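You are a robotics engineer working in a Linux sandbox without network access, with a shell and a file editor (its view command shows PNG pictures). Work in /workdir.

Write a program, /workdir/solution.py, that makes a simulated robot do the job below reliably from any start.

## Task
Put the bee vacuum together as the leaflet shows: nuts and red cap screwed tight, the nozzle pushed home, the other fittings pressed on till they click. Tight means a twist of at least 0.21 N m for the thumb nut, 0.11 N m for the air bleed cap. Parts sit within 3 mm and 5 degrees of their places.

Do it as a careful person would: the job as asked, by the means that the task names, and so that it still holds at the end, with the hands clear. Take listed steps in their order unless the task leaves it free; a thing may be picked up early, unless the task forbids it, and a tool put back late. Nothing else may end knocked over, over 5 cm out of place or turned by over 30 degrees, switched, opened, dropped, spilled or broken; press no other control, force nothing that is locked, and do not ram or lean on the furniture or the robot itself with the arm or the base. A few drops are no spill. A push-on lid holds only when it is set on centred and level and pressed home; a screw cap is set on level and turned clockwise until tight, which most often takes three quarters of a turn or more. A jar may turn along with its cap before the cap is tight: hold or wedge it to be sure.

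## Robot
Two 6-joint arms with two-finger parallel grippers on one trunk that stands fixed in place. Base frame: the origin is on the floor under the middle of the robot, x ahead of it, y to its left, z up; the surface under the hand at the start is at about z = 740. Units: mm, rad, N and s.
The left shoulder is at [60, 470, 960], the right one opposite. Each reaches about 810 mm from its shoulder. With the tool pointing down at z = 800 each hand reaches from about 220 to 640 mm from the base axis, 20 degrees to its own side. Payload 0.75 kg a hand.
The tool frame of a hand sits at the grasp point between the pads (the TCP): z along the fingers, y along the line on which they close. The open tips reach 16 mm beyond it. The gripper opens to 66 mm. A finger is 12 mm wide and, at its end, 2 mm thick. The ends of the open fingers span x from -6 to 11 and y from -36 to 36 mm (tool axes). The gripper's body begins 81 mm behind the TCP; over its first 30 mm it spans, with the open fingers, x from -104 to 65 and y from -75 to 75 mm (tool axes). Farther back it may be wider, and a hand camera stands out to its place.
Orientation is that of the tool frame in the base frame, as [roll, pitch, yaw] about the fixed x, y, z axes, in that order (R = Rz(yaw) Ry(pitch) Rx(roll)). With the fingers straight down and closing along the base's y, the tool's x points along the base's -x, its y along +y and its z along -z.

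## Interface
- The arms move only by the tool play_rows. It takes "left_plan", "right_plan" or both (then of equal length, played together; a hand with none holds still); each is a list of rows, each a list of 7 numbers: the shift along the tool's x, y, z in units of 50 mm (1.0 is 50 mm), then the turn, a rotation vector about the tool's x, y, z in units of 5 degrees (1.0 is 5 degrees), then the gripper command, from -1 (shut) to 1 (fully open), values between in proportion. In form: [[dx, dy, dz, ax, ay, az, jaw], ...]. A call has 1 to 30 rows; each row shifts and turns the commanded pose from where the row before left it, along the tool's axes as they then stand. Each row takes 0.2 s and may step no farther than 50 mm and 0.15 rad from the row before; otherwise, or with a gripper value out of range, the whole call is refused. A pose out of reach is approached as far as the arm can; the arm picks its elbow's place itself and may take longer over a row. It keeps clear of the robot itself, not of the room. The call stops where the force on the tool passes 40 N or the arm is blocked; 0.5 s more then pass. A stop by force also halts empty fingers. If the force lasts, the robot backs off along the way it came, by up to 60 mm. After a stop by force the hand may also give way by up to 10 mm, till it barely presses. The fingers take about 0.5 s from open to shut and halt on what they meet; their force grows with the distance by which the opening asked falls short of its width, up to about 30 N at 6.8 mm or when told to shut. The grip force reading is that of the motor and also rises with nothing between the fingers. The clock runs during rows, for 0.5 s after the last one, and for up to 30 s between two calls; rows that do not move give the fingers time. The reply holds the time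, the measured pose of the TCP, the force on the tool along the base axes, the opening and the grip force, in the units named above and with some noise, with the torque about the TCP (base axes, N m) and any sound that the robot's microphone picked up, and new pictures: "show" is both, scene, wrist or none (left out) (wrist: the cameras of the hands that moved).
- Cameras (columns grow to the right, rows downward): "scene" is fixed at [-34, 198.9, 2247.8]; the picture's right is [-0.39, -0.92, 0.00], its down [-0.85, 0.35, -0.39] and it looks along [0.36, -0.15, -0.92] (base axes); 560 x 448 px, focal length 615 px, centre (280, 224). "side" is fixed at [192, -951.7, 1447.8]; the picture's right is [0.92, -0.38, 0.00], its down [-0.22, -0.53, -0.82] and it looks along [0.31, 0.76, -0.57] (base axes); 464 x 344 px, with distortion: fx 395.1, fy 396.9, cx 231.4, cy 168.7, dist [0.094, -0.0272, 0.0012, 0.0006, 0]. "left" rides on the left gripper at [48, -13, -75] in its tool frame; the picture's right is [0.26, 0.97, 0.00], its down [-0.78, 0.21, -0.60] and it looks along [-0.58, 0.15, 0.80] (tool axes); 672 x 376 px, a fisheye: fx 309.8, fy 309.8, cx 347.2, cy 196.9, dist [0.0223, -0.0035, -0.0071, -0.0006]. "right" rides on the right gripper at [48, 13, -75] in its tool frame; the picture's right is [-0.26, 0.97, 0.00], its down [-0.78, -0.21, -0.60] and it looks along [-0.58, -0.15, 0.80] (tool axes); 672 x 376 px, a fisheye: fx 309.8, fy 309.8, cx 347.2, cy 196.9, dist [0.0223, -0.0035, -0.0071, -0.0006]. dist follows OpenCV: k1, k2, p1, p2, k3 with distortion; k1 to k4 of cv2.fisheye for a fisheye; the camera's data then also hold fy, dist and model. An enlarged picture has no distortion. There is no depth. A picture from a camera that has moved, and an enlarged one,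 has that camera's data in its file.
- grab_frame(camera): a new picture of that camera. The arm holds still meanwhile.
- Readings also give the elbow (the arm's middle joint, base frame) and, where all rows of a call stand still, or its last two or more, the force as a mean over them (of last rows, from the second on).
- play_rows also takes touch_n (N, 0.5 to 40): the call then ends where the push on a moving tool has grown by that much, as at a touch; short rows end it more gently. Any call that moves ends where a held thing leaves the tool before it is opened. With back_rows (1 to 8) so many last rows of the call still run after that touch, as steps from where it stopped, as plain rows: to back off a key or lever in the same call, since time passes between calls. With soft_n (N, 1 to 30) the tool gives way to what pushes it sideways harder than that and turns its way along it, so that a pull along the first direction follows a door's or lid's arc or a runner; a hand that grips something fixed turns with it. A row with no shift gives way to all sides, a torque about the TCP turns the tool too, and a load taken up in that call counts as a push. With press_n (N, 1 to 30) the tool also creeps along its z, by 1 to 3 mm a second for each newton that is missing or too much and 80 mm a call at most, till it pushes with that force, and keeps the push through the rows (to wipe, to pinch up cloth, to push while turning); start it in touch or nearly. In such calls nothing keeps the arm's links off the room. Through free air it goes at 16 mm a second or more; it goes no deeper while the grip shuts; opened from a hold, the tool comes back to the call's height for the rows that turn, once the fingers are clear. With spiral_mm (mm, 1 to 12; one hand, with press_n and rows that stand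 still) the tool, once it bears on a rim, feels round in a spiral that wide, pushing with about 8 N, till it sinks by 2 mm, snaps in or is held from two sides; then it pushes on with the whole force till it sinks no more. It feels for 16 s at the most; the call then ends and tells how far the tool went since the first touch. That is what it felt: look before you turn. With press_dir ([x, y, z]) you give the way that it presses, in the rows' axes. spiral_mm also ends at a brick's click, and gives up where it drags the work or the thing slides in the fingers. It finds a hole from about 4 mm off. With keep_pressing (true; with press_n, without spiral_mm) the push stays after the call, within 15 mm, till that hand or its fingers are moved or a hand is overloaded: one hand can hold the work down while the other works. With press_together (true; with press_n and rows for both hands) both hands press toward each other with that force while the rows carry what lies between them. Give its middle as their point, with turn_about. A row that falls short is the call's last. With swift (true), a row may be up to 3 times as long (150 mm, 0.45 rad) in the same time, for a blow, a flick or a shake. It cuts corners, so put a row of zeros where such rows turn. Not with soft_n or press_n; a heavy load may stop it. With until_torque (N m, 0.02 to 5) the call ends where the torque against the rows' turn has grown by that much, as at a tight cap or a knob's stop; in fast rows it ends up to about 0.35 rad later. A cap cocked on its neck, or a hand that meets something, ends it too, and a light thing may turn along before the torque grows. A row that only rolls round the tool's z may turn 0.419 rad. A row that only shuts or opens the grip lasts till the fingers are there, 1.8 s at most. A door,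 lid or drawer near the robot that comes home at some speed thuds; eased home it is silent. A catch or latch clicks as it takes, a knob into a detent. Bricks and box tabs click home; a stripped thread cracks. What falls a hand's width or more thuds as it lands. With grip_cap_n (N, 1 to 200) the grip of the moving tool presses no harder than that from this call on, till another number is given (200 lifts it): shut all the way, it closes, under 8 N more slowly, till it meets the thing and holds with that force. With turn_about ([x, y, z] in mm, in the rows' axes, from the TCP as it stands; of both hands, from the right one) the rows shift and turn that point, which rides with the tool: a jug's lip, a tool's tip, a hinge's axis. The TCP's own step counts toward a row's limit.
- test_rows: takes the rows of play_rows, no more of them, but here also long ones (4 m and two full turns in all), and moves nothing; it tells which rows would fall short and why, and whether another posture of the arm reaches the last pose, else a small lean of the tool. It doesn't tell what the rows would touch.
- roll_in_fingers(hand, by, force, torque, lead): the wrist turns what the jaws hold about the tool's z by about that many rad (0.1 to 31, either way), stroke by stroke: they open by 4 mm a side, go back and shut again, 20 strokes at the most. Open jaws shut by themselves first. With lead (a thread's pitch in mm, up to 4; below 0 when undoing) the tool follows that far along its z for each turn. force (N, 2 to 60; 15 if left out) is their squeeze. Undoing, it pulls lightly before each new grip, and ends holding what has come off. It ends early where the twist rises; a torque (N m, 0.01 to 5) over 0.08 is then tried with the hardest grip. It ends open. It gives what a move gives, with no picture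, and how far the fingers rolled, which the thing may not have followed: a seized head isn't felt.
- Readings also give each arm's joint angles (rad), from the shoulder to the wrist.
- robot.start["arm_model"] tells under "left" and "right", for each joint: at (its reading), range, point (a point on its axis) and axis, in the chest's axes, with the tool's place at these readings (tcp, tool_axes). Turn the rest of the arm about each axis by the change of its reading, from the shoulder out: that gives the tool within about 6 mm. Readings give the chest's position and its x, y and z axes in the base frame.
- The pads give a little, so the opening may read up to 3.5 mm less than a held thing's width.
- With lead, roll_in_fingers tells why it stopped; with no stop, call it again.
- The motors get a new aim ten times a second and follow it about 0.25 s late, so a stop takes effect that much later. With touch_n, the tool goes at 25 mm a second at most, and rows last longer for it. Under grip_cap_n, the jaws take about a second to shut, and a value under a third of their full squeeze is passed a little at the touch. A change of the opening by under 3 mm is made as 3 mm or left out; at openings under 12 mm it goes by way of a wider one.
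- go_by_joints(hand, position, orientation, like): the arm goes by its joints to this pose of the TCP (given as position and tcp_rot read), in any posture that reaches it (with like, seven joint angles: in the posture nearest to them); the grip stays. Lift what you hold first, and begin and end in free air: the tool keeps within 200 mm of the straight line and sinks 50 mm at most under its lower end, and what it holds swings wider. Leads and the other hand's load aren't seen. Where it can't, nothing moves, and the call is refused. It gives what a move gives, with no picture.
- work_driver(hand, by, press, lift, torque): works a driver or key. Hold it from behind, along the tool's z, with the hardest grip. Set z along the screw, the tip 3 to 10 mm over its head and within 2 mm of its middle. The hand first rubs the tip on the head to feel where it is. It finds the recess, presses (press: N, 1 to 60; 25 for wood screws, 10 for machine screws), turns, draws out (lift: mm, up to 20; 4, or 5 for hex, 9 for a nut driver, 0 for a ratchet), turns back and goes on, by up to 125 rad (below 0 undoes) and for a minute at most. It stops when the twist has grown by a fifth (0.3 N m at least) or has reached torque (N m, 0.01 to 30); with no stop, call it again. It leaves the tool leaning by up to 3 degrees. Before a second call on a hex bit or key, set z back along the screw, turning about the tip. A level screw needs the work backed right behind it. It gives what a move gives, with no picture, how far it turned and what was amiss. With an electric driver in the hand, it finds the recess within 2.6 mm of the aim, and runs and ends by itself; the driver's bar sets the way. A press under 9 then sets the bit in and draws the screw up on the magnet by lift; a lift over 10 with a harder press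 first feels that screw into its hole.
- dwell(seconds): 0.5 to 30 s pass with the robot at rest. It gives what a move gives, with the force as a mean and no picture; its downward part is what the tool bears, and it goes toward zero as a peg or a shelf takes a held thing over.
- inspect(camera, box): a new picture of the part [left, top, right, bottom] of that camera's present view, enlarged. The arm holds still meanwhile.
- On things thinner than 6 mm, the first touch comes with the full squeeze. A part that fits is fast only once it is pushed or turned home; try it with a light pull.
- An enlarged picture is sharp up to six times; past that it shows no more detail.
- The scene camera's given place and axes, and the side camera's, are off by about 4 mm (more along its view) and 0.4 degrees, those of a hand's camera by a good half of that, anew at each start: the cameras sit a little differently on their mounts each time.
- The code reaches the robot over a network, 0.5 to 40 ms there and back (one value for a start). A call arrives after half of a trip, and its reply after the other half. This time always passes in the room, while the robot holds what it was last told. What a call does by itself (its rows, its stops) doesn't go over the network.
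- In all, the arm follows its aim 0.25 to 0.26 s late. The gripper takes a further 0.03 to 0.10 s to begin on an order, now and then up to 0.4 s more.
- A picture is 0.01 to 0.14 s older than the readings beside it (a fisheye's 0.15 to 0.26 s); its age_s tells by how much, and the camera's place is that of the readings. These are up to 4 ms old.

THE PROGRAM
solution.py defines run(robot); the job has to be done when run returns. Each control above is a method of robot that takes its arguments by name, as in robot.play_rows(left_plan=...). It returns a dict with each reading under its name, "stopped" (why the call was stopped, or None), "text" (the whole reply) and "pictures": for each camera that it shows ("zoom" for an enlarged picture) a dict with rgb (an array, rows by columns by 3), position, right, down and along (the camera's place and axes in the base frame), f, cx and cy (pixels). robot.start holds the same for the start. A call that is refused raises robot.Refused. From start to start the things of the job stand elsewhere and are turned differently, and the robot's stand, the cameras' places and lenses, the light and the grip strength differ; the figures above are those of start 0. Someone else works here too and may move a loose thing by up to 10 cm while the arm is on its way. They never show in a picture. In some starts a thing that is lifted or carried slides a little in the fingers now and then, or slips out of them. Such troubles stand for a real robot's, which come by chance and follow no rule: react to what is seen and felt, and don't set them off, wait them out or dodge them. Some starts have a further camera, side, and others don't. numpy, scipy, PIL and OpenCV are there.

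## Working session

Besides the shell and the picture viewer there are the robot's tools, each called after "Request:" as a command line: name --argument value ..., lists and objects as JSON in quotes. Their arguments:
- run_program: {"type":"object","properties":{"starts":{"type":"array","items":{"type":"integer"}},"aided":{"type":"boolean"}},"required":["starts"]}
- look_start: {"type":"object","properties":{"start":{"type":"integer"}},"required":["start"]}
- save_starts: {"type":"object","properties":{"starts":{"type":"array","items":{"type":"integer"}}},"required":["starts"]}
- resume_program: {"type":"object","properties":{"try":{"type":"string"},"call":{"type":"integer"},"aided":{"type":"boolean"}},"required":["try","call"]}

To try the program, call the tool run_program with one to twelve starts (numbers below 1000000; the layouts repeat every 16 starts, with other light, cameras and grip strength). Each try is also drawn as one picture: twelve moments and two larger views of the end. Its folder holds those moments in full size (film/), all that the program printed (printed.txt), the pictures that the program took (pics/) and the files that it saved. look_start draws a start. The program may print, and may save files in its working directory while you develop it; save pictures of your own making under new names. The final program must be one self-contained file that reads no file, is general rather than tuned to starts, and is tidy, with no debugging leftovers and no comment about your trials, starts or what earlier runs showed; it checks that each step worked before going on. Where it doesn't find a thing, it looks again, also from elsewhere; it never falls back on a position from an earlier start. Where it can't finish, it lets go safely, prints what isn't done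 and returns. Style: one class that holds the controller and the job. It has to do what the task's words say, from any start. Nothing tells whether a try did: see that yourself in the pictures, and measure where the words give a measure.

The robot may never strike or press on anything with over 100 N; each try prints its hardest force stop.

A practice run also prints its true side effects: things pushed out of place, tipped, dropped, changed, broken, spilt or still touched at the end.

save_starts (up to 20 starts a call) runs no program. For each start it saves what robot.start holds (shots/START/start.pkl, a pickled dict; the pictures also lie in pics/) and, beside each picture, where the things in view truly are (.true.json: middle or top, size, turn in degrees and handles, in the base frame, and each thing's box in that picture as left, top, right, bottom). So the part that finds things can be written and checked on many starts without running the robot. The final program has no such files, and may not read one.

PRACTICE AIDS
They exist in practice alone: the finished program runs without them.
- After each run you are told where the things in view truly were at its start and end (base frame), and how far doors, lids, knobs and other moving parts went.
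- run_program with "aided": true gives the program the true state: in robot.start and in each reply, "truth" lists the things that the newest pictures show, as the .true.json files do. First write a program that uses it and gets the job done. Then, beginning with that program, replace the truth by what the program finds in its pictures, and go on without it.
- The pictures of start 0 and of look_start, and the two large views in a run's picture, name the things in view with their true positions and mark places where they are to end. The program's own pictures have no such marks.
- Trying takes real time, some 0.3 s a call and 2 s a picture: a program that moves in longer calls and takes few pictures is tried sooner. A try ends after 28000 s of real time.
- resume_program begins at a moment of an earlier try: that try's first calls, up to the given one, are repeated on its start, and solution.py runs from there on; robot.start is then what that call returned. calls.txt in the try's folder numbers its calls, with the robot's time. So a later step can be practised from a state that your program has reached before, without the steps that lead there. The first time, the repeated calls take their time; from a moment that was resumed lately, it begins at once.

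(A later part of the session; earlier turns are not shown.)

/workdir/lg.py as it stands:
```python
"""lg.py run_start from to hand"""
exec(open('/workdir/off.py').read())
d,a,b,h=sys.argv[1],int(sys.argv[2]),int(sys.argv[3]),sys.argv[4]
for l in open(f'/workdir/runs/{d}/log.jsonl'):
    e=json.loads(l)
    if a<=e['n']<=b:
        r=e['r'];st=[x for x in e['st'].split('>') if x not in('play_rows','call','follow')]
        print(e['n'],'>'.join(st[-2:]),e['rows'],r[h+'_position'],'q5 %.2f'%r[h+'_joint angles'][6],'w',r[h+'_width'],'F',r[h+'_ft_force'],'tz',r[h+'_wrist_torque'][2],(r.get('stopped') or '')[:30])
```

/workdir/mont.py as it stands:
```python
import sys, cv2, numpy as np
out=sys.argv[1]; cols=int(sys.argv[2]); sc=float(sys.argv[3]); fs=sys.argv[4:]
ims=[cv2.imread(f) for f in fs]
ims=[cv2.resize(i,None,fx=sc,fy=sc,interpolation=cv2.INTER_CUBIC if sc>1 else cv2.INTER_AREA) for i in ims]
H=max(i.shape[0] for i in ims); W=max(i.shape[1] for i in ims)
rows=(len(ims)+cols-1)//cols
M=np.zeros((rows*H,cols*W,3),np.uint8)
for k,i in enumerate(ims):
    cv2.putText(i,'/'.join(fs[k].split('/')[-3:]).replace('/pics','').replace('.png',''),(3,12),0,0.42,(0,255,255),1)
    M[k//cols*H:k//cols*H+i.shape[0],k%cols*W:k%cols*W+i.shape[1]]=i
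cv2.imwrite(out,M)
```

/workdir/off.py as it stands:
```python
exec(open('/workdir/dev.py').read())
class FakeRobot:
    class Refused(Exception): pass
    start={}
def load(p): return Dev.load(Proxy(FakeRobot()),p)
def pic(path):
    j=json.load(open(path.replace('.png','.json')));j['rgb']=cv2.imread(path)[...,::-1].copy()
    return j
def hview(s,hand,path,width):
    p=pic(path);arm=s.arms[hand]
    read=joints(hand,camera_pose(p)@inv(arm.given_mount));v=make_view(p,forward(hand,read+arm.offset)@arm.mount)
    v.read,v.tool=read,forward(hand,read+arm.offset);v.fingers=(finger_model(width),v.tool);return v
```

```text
   measured motor (array([-44.28,  23.76, 130.37]), 'lean 0.2')
# 20 battery: call 939 clock 1491 cpu 93 ov213
 shift battery left to [551. 325.]
 take battery left at [638.   7. 740.] lean 0 tilt 50 merit 0.4 call 939
!! call 941 ov214 put_on>fetch>shift>shift>take>take>lay_hold>approach>expect the battery is not where it was seen
Trying again, since the battery is not where it was seen.
# 20 battery: call 958 clock 1541 cpu 112 ov214
 take battery right at [ 359. -553.  740.] lean 0 tilt 34 merit 3.7 call 958
   width 29.4 grasp off [ 0.2 -0.2 -0.1  0.1 -0.8 -0.1]
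  [991 play_rows] heard: snap
   inserted, short 1.1 clicks 3
   measured battery (array([ 48.81,  18.85, 130.63]), 'lean 0.7')
# 21 muffler: call 996 clock 1595 cpu 114 ov224
 shift muffler right to [306. -25.]
 take muffler right at [ 634. -368.  740.] lean 0 tilt 12 merit 5.4 call 996
   width 43.7 grasp off [-1.5  0.  -0.6  0.1 -0.   0.2]
 take muffler left at [306. -24. 740.] lean 0 tilt 0 merit 5.6 call 1024
   width 43.7 grasp off [-0.1 -0.1 -1.1  0.  -0.2  0.2]
  [1054 play_rows] heard: snap
   inserted, short -1.9 clicks 4
   measured muffler (array([-44.02,  24.09, 193.82]), 'lean 0.3')
# 22 elbow: call 1059 clock 1692 cpu 120 ov238
 shift elbow right to [ 562. -588.]
 take elbow right at [ 435. -704.  753.] lean 37 tilt 22 merit 5.4 call 1062
   width 26.7 grasp off [ 0.1 -0.1  1.8 -0.7  0.6 -0.4]
   inserted, short -0.2 clicks 4
 take elbow right at [ 561. -589.  748.] lean 7 tilt 47 merit 2.8 call 1102
   width 26.7 grasp off [-3.7  0.  -3.   0.   5.9 -0.4]
  [1139 play_rows] heard: snap
   inserted, short 1.0 clicks 5
   measured elbow (array([ -0.11,   0.06, 129.3 ]), 'lean 0.1')
# 23 nozzle: call 1144 clock 1816 cpu 126 ov258
 take nozzle right at [ 497. -586.  765.] lean 90 tilt 0 merit 5.1 call 1144
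   width 32.9 grasp off [ 0.8  0.   0.3  0.2 -0.3  0.4]
   measured nozzle (array([ -0.8 , -50.45, 183.39]), 'lean 93.0')
The bee vacuum is put together.
end: call 1204 clock 1912.8 cpu 127

start 41: the program ran to its end; ended at 1823 s after 1276 calls; force stops 0; side effects: none; picture: runs/077_start41/film.png
truly, at the start (base frame, mm): vacuum can middle [452.0, 141.0, 808.0], turned -88.0 degrees; mesh catch cage middle [402.0, 536.0, 790.0], turned -98.0 degrees; seal ring middle [399.0, 355.0, 744.0], turned -86.0 degrees; vacuum top plate middle [413.0, -103.0, 753.0], turned 101.0 degrees; fan filter middle [278.0, 495.0, 749.0], turned 77.0 degrees; suction nozzle middle [400.0, -284.0, 765.0], turned -90.0 degrees; catch cage top middle [675.0, 400.0, 751.0], turned -175.0 degrees; thumb nut middle [249.0, 319.0, 748.0], turned -134.0 degrees; thumb nut middle [558.0, 599.0, 748.0], turned -166.0 degrees; thumb nut middle [544.0, 315.0, 748.0], turned -15.0 degrees; air bleed cap middle [427.0, 674.0, 748.0], turned -132.0 degrees; fan motor middle [669.0, 284.0, 777.0], turned 85.0 degrees; exhaust muffler middle [288.0, -322.0, 753.0], turned 4.0 degrees; battery pack middle [595.0, 137.0, 765.0], turned 150.0 degrees; inlet elbow middle [548.0, -291.0, 757.0], turned 28.0 degrees
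truly, at the end (base frame, mm): vacuum can middle [385.0, 156.0, 808.0], turned -78.0 degrees; mesh catch cage middle [373.0, 153.0, 796.0], turned -131.0 degrees; seal ring middle [371.0, 153.0, 859.0], turned -178.0 degrees; vacuum top plate middle [385.0, 156.0, 876.0], turned -78.0 degrees; fan filter middle [387.0, 201.0, 878.0], turned 43.0 degrees; suction nozzle middle [400.0, -284.0, 765.0], turned -90.0 degrees; catch cage top middle [373.0, 153.0, 851.0], turned 152.0 degrees; thumb nut middle [468.0, 175.0, 877.0], turned -8.0 degrees; thumb nut middle [359.0, 57.0, 877.0], turned -85.0 degrees; thumb nut middle [319.0, 236.0, 877.0], turned -52.0 degrees; air bleed cap middle [316.0, 141.0, 877.0], turned -60.0 degrees; fan motor middle [386.0, 201.0, 907.0], turned 67.0 degrees; exhaust muffler middle [277.0, 1.0, 753.0], turned -131.0 degrees; battery pack middle [402.0, 109.0, 894.0], turned 102.0 degrees; inlet elbow middle [548.0, -291.0, 757.0], turned 28.0 degrees; honeycomb pack middle [350.0, -810.0, 753.0], turned -86.0 degrees
w by the amount asked; the commanded pose is now the measured one
  [911 play_rows] stopped in row 2 (left hand): the torque grew by the amount asked; the commanded pose is now the measured one
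   measured nut (array([ 91.57, -32.85, 128.34]), 'lean 0.5')
# 13 checking nut 1: call 935 clock 1358 cpu 62 ov169
  [958 play_rows] stopped in row 2 (left hand): the torque grew by the amount asked; the commanded pose is now the measured one
   measured nut (array([-92.91, -33.53, 127.41]), 'lean 0.4')
# 14 checking nut 2: call 977 clock 1411 cpu 64 ov177
  [1010 play_rows] stopped in row 3 (left hand): the torque grew by the amount asked; the commanded pose is now the measured one
   measured nut (array([ -1.39,  97.99, 128.01]), 'lean 0.3')
# 15 checking nut 3: call 1026 clock 1473 cpu 66 ov185
   measured nut (array([ 91.27, -32.88, 128.23]), 'lean 0.5')
# 16 cap: call 1054 clock 1506 cpu 67 ov191
 take cap left at [428. 675. 740.] lean 0 tilt 0 merit 5.5 call 1054
   width 27.9 grasp off [-1.4  0.   0.9  0.2 -0.  -0. ]
# 17 tightening the cap: call 1086 clock 1558 cpu 69 ov202
  [1110 play_rows] stopped in row 9 (left hand): the torque grew by the amount asked; the commanded pose is now the measured one
   measured cap (array([ -0.21, -56.9 , 128.52]), 'lean 0.5')
# 18 filter: call 1132 clock 1624 cpu 70 ov210
 take filter left at [279. 498. 740.] lean 0 tilt 0 merit 4.2 call 1132
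   width 37.2 grasp off [ 0.4 -0.1  0.3 -0.  -0.1  0.3]
   inserted, short -0.3 clicks 1
   measured filter (array([-43.96,  24.63, 128.55]), 'lean 0.7')
# 19 motor: call 1165 clock 1668 cpu 73 ov220
 take motor left at [668. 287. 740.] lean 0 tilt 24 merit 5.4 call 1165
   width 52.4 grasp off [ 0.  -0.1  0.3 -0.6  0.4  0.4]
  [1201 play_rows] heard: snap
   inserted, short -0.1 clicks 2
   measured motor (array([-44.15,  23.84, 129.01]), 'lean 0.3')
# 20 battery: call 1206 clock 1714 cpu 75 ov230
 take battery left at [593. 141. 740.] lean 0 tilt 12 merit 5.4 call 1206
   width 45.3 grasp off [-1.5  0.2 -0.1 -0.2  1.2 -0.1]
  [1238 play_rows] heard: snap
   inserted, short 0.8 clicks 3
   measured battery (array([ 49.24,  19.83, 130.72]), 'lean 0.1')
# 21 muffler: call 1243 clock 1757 cpu 76 ov240
 shift muffler right to [277.   5.]
 take muffler right at [ 283. -318.  740.] lean 0 tilt 0 merit 5.2 call 1243
   width 44.0 grasp off [ 0.4  0.  -0.1 -0.  -0.1 -0.3]
 take muffler left at [275.   4. 740.] lean 0 tilt 0 merit 5.8 call 1274
!! WATCHDOG
end: call 1276 clock 1822.8 cpu 81

start 42: the program ran to its end; ended at 2096 s after 1348 calls; force stops 0; side effects: bv nozzle is still touched; picture: runs/077_start42/film.png
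truly, at the start (base frame, mm): vacuum can middle [433.0, -60.0, 808.0], turned -90.0 degrees; mesh catch cage middle [637.0, 89.0, 790.0], turned -167.0 degrees; seal ring middle [399.0, 170.0, 744.0], turned -95.0 degrees; vacuum top plate middle [378.0, -298.0, 753.0], turned -96.0 degrees; fan filter middle [634.0, 235.0, 749.0], turned -31.0 degrees; suction nozzle middle [400.0, -484.0, 765.0], turned -90.0 degrees; catch cage top middle [540.0, 340.0, 751.0], turned -176.0 degrees; thumb nut middle [371.0, 313.0, 748.0], turned -179.0 degrees; thumb nut middle [272.0, -18.0, 748.0], turned -101.0 degrees; thumb nut middle [316.0, 412.0, 748.0], turned 120.0 degrees; air bleed cap middle [254.0, 250.0, 748.0], turned 50.0 degrees; fan motor middle [591.0, -277.0, 777.0], turned -1.0 degrees; exhaust muffler middle [568.0, -589.0, 753.0], turned 161.0 degrees; battery pack middle [580.0, -75.0, 765.0], turned 47.0 degrees; inlet elbow middle [527.0, -479.0, 769.0], turned -95.0 degrees; bee vacuum leaflet middle [766.0, -239.0, 873.0], turned -93.0 degrees
truly, at the end (base frame, mm): vacuum can middle [371.0, 140.0, 808.0], turned -64.0 degrees; mesh catch cage middle [357.0, 135.0, 796.0], turned -151.0 degrees; seal ring middle [358.0, 135.0, 859.0], turned -130.0 degrees; vacuum top plate middle [371.0, 141.0, 876.0], turned -64.0 degrees; fan filter middle [363.0, 184.0, 878.0], turned -63.0 degrees; suction nozzle middle [251.0, 82.0, 923.0], turned -65.0 degrees; catch cage top middle [357.0, 135.0, 851.0], turned 163.0 degrees; thumb nut middle [289.0, 203.0, 877.0], turned -140.0 degrees; thumb nut middle [369.0, 37.0, 877.0], turned 97.0 degrees; thumb nut middle [448.0, 177.0, 877.0], turned -146.0 degrees; air bleed cap middle [308.0, 110.0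, 877.0], turned 69.0 degrees; fan motor middle [362.0, 185.0, 907.0], turned 94.0 degrees; exhaust muffler middle [362.0, 185.0, 947.0], turned -126.0 degrees; battery pack middle [398.0, 99.0, 894.0], turned 116.0 degrees; inlet elbow middle [333.0, 122.0, 903.0], turned -64.0 degrees
w the measured one
   measured cap (array([  0.05, -57.06, 128.83]), 'lean 0.0')
# 18 filter: call 1001 clock 1565 cpu 75 ov206
 take filter left at [627. 236. 740.] lean 0 tilt 12 merit 4.2 call 1001
   width 37.1 grasp off [-0.4 -0.1  0.1 -0.  -0.3  0.8]
   inserted, short -0.6 clicks 1
   measured filter (array([-43.4 ,  24.12, 128.72]), 'lean 0.1')
# 19 motor: call 1037 clock 1611 cpu 77 ov216
 shift motor right to [304. -37.]
 take motor right at [ 581. -274.  740.] lean 0 tilt 0 merit 5.8 call 1037
   width 53.3 grasp off [ 0.6 -0.1 -0.   0.   0.3  0. ]
 take motor left at [305. -38. 740.] lean 0 tilt 0 merit 6.1 call 1063
   width 52.6 grasp off [ 0.7  0.   1.4 -0.1  0.4 -0.1]
  [1094 play_rows] heard: snap
   inserted, short -0.5 clicks 2
   measured motor (array([-44.38,  23.89, 130.4 ]), 'lean 0.2')
# 20 battery: call 1099 clock 1708 cpu 82 ov230
 shift battery right to [305. -37.]
 take battery right at [572. -74. 740.] lean 0 tilt 24 merit 4.7 call 1099
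   width 45.4 grasp off [-1.6 -0.3  0.8 -0.7  1.6  0.1]
 take battery left at [304. -38. 740.] lean 0 tilt 0 merit 6.0 call 1130
   width 45.4 grasp off [0.9 0.2 2.6 0.5 1.4 0. ]
  [1170 play_rows] heard: snap
   inserted, short 0.0 clicks 3
   measured battery (array([ 49.36,  19.96, 130.96]), 'lean 1.4')
# 21 muffler: call 1175 clock 1818 cpu 91 ov244
 shift muffler right to [315. -42.]
 take muffler right at [ 557. -584.  740.] lean 0 tilt 0 merit 5.6 call 1175
   width 43.9 grasp off [ 0.7  0.  -0.2 -0.3  0.1  0.2]
 take muffler left at [316. -40. 740.] lean 0 tilt 0 merit 5.8 call 1198
   width 43.2 grasp off [-0.6 -0.  -0.5  0.3 -0.6  0.4]
  [1226 play_rows] heard: snap
   inserted, short -0.1 clicks 4
   measured muffler (array([-43.97,  23.96, 193.86]), 'lean 0.4')
# 22 elbow: call 1231 clock 1912 cpu 97 ov258
 shift elbow right to [ 501. -480.]
 take elbow right at [ 555. -481.  746.] lean 20 tilt 7 merit 5.4 call 1234
   width 26.6 grasp off [-0.3  0.2  0.   0.8 -1.   0.2]
   inserted, short -1.3 clicks 4
 take elbow right at [ 503. -482.  748.] lean 7 tilt 47 merit 2.7 call 1272
   width 26.6 grasp off [-1.1  0.4 -2.6  1.3  3.5 -0.7]
  [1314 play_rows] heard: snap
   inserted, short -0.5 clicks 5
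   measured elbow (array([ -1.07,   0.27, 128.87]), 'lean 0.5')
# 23 nozzle: call 1319 clock 2047 cpu 102 ov278
 take nozzle right at [ 436. -479.  765.] lean 90 tilt 0 merit 4.6 call 1319
   width 32.8 grasp off [-0.   0.   0.7  0.1 -0.1  0.1]
!! WATCHDOG
end: call 1348 clock 2095.6 cpu 103

start 44: the program ran to its end; ended at 1829 s after 1194 calls; force stops 0; side effects: none; picture: runs/077_start44/film.png
truly, at the start (base frame, mm): vacuum can middle [409.0, -63.0, 808.0], turned -93.0 degrees; mesh catch cage middle [640.0, 67.0, 790.0], turned -4.0 degrees; seal ring middle [332.0, 152.0, 744.0], turned -92.0 degrees; vacuum top plate middle [353.0, -327.0, 753.0], turned -85.0 degrees; fan filter middle [288.0, 320.0, 749.0], turned -69.0 degrees; suction nozzle middle [400.0, -484.0, 765.0], turned -90.0 degrees; catch cage top middle [532.0, 308.0, 751.0], turned 77.0 degrees; thumb nut middle [410.0, 361.0, 748.0], turned 57.0 degrees; thumb nut middle [374.0, 513.0, 748.0], turned -99.0 degrees; thumb nut middle [373.0, 303.0, 748.0], turned -124.0 degrees; air bleed cap middle [367.0, 425.0, 748.0], turned -96.0 degrees; fan motor middle [589.0, -75.0, 777.0], turned -146.0 degrees; exhaust muffler middle [567.0, -219.0, 753.0], turned 39.0 degrees; battery pack middle [536.0, -355.0, 765.0], turned 110.0 degrees; inlet elbow middle [544.0, -573.0, 761.0], turned 94.0 degrees
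truly, at the end (base frame, mm): vacuum can middle [376.0, 140.0, 808.0], turned -58.0 degrees; mesh catch cage middle [366.0, 132.0, 796.0], turned 75.0 degrees; seal ring middle [364.0, 134.0, 859.0], turned -113.0 degrees; vacuum top plate middle [377.0, 140.0, 876.0], turned -58.0 degrees; fan filter middle [363.0, 183.0, 878.0], turned -102.0 degrees; suction nozzle middle [285.0, 79.0, 921.0], turned -55.0 degrees; catch cage top middle [366.0, 132.0, 851.0], turned 50.0 degrees; thumb nut middle [385.0, 37.0, 877.0], turned 113.0 degrees; thumb nut middle [448.0, 185.0, 877.0], turned 3.0 degrees; thumb nut middle [288.0, 193.0, 877.0], turned 8.0 degrees; air bleed cap middle [317.0, 102.0, 877.0], turned 23.0 degrees; fan motor middle [362.0, 183.0, 907.0], turned -73.0 degrees; exhaust muffler middle [362.0, 183.0, 947.0], turned -37.0 degrees; battery pack middle [409.0, 102.0, 894.0], turned -58.0 degrees; inlet elbow middle [342.0, 117.0, 903.0], turned -57.0 degrees
0.1')
# 18 filter: call 823 clock 1248 cpu 62 ov183
 take filter left at [287. 320. 740.] lean 0 tilt 0 merit 4.3 call 823
   width 37.1 grasp off [-0.3 -0.1 -0.5  0.1 -0.2  0.7]
   inserted, short -0.3 clicks 1
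   measured filter (array([-43.8,  24.5, 128.5]), 'lean 0.1')
# 19 motor: call 858 clock 1292 cpu 66 ov193
 shift motor right to [317. -42.]
 take motor right at [590. -76. 740.] lean 0 tilt 24 merit 5.0 call 858
   width 52.9 grasp off [ 0.2 -0.1  0.1 -0.1  0.5  0.2]
 take motor left at [317. -42. 740.] lean 0 tilt 0 merit 6.1 call 880
   width 52.9 grasp off [ 0.5 -0.   0.2 -0.3 -0.   0.5]
  [914 play_rows] heard: snap
   inserted, short -0.2 clicks 2
   measured motor (array([-44.64,  23.55, 131.54]), 'lean 0.3')
# 20 battery: call 919 clock 1387 cpu 73 ov207
 shift battery right to [273. -12.]
 take battery right at [ 538. -356.  740.] lean 0 tilt 12 merit 5.8 call 919
   width 29.3 grasp off [-2.  -0.3 -0.7 -0.8  0.9 -0.3]
 take battery left at [273. -11. 740.] lean 0 tilt 0 merit 5.5 call 939
   width 29.3 grasp off [ 0.2  0.3  0.9  0.3  0.6 -0.2]
  [971 play_rows] heard: snap
   inserted, short 1.0 clicks 3
   measured battery (array([ 48.97,  20.24, 131.21]), 'lean 0.2')
# 21 muffler: call 976 clock 1485 cpu 82 ov221
 shift muffler right to [313. -32.]
 take muffler right at [ 570. -219.  740.] lean 0 tilt 0 merit 5.4 call 976
   width 43.7 grasp off [-0.7  0.   0.5  0.1  0.1  0.6]
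 take muffler left at [312. -32. 740.] lean 0 tilt 0 merit 5.8 call 1006
   width 43.7 grasp off [ 0.5 -0.1  0.4 -0.1 -0.1  0.2]
  [1038 play_rows] heard: snap
   inserted, short -2.2 clicks 4
   measured muffler (array([-44.02,  23.96, 193.84]), 'lean 0.1')
# 22 elbow: call 1043 clock 1592 cpu 87 ov235
 shift elbow right to [ 513. -485.]
 take elbow right at [ 505. -576.  753.] lean 37 tilt 31 merit 5.4 call 1046
   width 27.4 grasp off [-0.2  1.  -1.7  3.2  1.   1.2]
   inserted, short -0.6 clicks 4
 take elbow right at [ 508. -486.  748.] lean 7 tilt 47 merit 2.9 call 1082
   width 26.6 grasp off [-1.5 -0.  -2.2 -1.5  3.5  0.2]
  [1119 play_rows] heard: snap
   inserted, short 2.3 clicks 5
   measured elbow (array([ -1.37,  -0.04, 129.25]), 'lean 1.1')
# 23 nozzle: call 1124 clock 1726 cpu 93 ov255
 take nozzle right at [ 448. -484.  765.] lean 90 tilt 0 merit 5.1 call 1124
   width 32.8 grasp off [ 0.5 -0.   0.8 -0.3 -0.2 -0.4]
   measured nozzle (array([  0.28, -50.53, 183.38]), 'lean 93.7')
The bee vacuum is put together.
end: call 1194 clock 1828.9 cpu 94

start 45: the program ran to its end; ended at 361 s after 223 calls; force stops 0; side effects: none; picture: runs/077_start45/film.png
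truly, at the start (base frame, mm): vacuum can middle [409.0, -70.0, 808.0], turned -69.0 degrees; mesh catch cage middle [629.0, 53.0, 790.0], turned -113.0 degrees; seal ring middle [324.0, 178.0, 744.0], turned -81.0 degrees; vacuum top plate middle [347.0, -330.0, 753.0], turned -5.0 degrees; fan filter middle [526.0, 351.0, 749.0], turned -157.0 degrees; suction nozzle middle [400.0, -484.0, 765.0], turned -90.0 degrees; catch cage top middle [613.0, 198.0, 751.0], turned -73.0 degrees; thumb nut middle [243.0, -64.0, 748.0], turned 130.0 degrees; thumb nut middle [454.0, 201.0, 748.0], turned -158.0 degrees; thumb nut middle [448.0, 405.0, 748.0], turned 73.0 degrees; air bleed cap middle [353.0, 332.0, 748.0], turned 166.0 degrees; fan motor middle [590.0, -111.0, 777.0], turned 145.0 degrees; exhaust muffler middle [558.0, -356.0, 753.0], turned 136.0 degrees; battery pack middle [324.0, -618.0, 765.0], turned 14.0 degrees; inlet elbow middle [551.0, -233.0, 757.0], turned 121.0 degrees
truly, at the end (base frame, mm): vacuum can middle [370.0, 136.0, 808.0], turned -54.0 degrees; mesh catch cage middle [718.0, 18.0, 790.0], turned -116.0 degrees; seal ring middle [593.0, 451.0, 744.0], turned -60.0 degrees; vacuum top plate middle [347.0, -330.0, 753.0], turned -5.0 degrees; fan filter middle [526.0, 351.0, 749.0], turned -157.0 degrees; suction nozzle middle [400.0, -484.0, 765.0], turned -90.0 degrees; catch cage top middle [613.0, 198.0, 751.0], turned -73.0 degrees; thumb nut middle [243.0, -64.0, 748.0], turned 130.0 degrees; thumb nut middle [430.0, 501.0, 748.0], turned -130.0 degrees; thumb nut middle [448.0, 405.0, 748.0], turned 73.0 degrees; air bleed cap middle [353.0, 332.0, 748.0], turned 166.0 degrees; fan motor middle [590.0, -111.0, 777.0],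 turned 145.0 degrees; exhaust muffler middle [558.0, -356.0, 753.0], turned 136.0 degrees; battery pack middle [324.0, -618.0, 765.0], turned 14.0 degrees; inlet elbow middle [551.0, -233.0, 757.0], turned 121.0 degrees
 left at [635.  50. 740.] lean 0 tilt 34 merit 4.1 call 49
  [61 play_rows] stopped in row 6 (left hand): the held thing left the tool; the commanded pose is now the measured one
!! call 62 ov14 put_on>fetch>shift>shift>take>take>glide>follow>follow the left arm was stopped: stopped in row 6 (left hand): the held thing left the tool; the commanded pose is now the measured one
Trying again, since the left arm was stopped: stopped in row 6 (left hand): the held thing left the tool; the commanded pose is now the measured one.
# 2 cage: call 89 clock 189 cpu 24 ov15
 shift ring left to [600. 448.]
 take ring left at [332. 175. 740.] lean 0 tilt 0 merit 5.0 call 89
  [102 play_rows] stopped in row 9 (left hand): the held thing left the tool; the commanded pose is now the measured one
!! call 103 ov17 put_on>fetch>bring_can>shift>shift>take>take>glide>follow>follow the left arm was stopped: stopped in row 9 (left hand): the held thing left the tool; the commanded pose is now the measured one
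Trying again, since the left arm was stopped: stopped in row 9 (left hand): the held thing left the tool; the commanded pose is now the measured one.
# 2 cage: call 117 clock 230 cpu 28 ov17
 shift ring left to [600. 448.]
 take ring left at [330. 171. 740.] lean 0 tilt 0 merit 4.9 call 117
   width 5.9 grasp off [ 4.8  0.3 -0.7  0.4 -0.3  0.1]
 shift nut left to [441. 499.]
 take nut left at [459. 198. 740.] lean 0 tilt 0 merit 6.1 call 140
   width 26.9 grasp off [-1.1 -0.2 -0.5  0.1 -0.1  1.6]
   haul left left [-1.67  0.34 -0.72 -0.05 -0.22 -0.54] clock 339.9
!! call 189 ov28 put_on>fetch no hand can bring the cage to its place
Trying again, since no hand can bring the cage to its place.
# 2 cage: call 203 clock 358 cpu 38 ov28
!! call 203 ov28 put_on>fetch no hand can bring the cage to its place
Trying again, since no hand can bring the cage to its place.
# 2 cage: call 213 clock 358 cpu 39 ov28
!! call 213 ov28 put_on>fetch no hand can bring the cage to its place
Trying again, since no hand can bring the cage to its place.
# 2 cage: call 223 clock 358 cpu 40 ov28
!! call 223 ov28 put_on>fetch no hand can bring the cage to its place
Giving up, since no hand can bring the cage to its place. Not done: cage, cage top, ring, placing the can, plate, nut 1, nut 2, nut 3, tightening nut 1, tightening nut 2, tightening nut 3, checking nut 1, checking nut 2, checking nut 3, cap, tightening the cap, filter, motor, battery, muffler, elbow, nozzle.
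end: call 223 clock 358.1 cpu 41
```

```bash
cd /workdir; python mont.py /tmp/o.jpg 4 0.62 runs/077_start32/ov/04[4-9].jpg runs/077_start32/ov/05[12].jpg; python lg.py 077_start32 183 203 left | cut -c1-120
```

```text
185 line_up>glide 9 [391.4, -2.7, 882.1] q5 -1.43 w 5.5 F [-1.3, 2.6, -0.8] tz -0.02 
188 line_up>glide 9 [395.6, 2.8, 884.6] q5 -1.51 w 5.5 F [3.6, -5.8, -0.3] tz 0.04 
189 line_up>settle 1 [397.0, 1.0, 889.4] q5 -1.51 w 5.5 F [-1.0, -0.1, -1.3] tz -0.04 
190 line_up>settle 1 [396.7, 2.8, 881.7] q5 -1.50 w 5.5 F [-2.1, 3.7, -0.2] tz -0.03 
191 line_up>settle 1 [394.4, 3.1, 883.0] q5 -1.50 w 5.5 F [1.4, -2.8, -1.6] tz 0.0 
192 line_up>settle 1 [396.6, 0.6, 889.2] q5 -1.50 w 5.5 F [0.1, 0.1, -1.5] tz -0.02 
193 line_up>settle 1 [397.1, 1.1, 888.4] q5 -1.51 w 5.5 F [0.5, -0.9, -0.1] tz -0.02 
194 line_up>settle 1 [395.0, 3.0, 881.4] q5 -1.50 w 5.5 F [0.8, -0.4, 0.2] tz -0.02 
195 line_up>settle 1 [396.7, -0.9, 890.9] q5 -1.50 w 5.5 F [-1.6, 2.0, -0.4] tz 0.04 
196 line_up>settle 1 [395.4, 2.4, 883.0] q5 -1.50 w 5.5 F [-0.5, 0.8, -0.1] tz 0.03 
197 insert>press 2 [395.1, 4.0, 875.7] q5 -1.50 w 5.5 F [-0.4, -1.6, 3.6] tz 0.02 
198 insert>press 2 [395.3, 3.6, 875.4] q5 -1.50 w 5.5 F [-1.2, 1.2, 14.8] tz -0.01 
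199 insert>press 2 [395.2, 3.7, 875.5] q5 -1.50 w 5.5 F [-3.9, 4.7, 2.8] tz -0.05 
200 let_go>grip 3 [394.8, 3.2, 873.1] q5 -1.50 w 10.7 F [-1.6, 3.6, -0.1] tz 0.0 
201 let_go>glide 11 [397.1, 2.1, 926.6] q5 -1.50 w 11.0 F [-1.3, 2.4, -3.1] tz 0.0 
```

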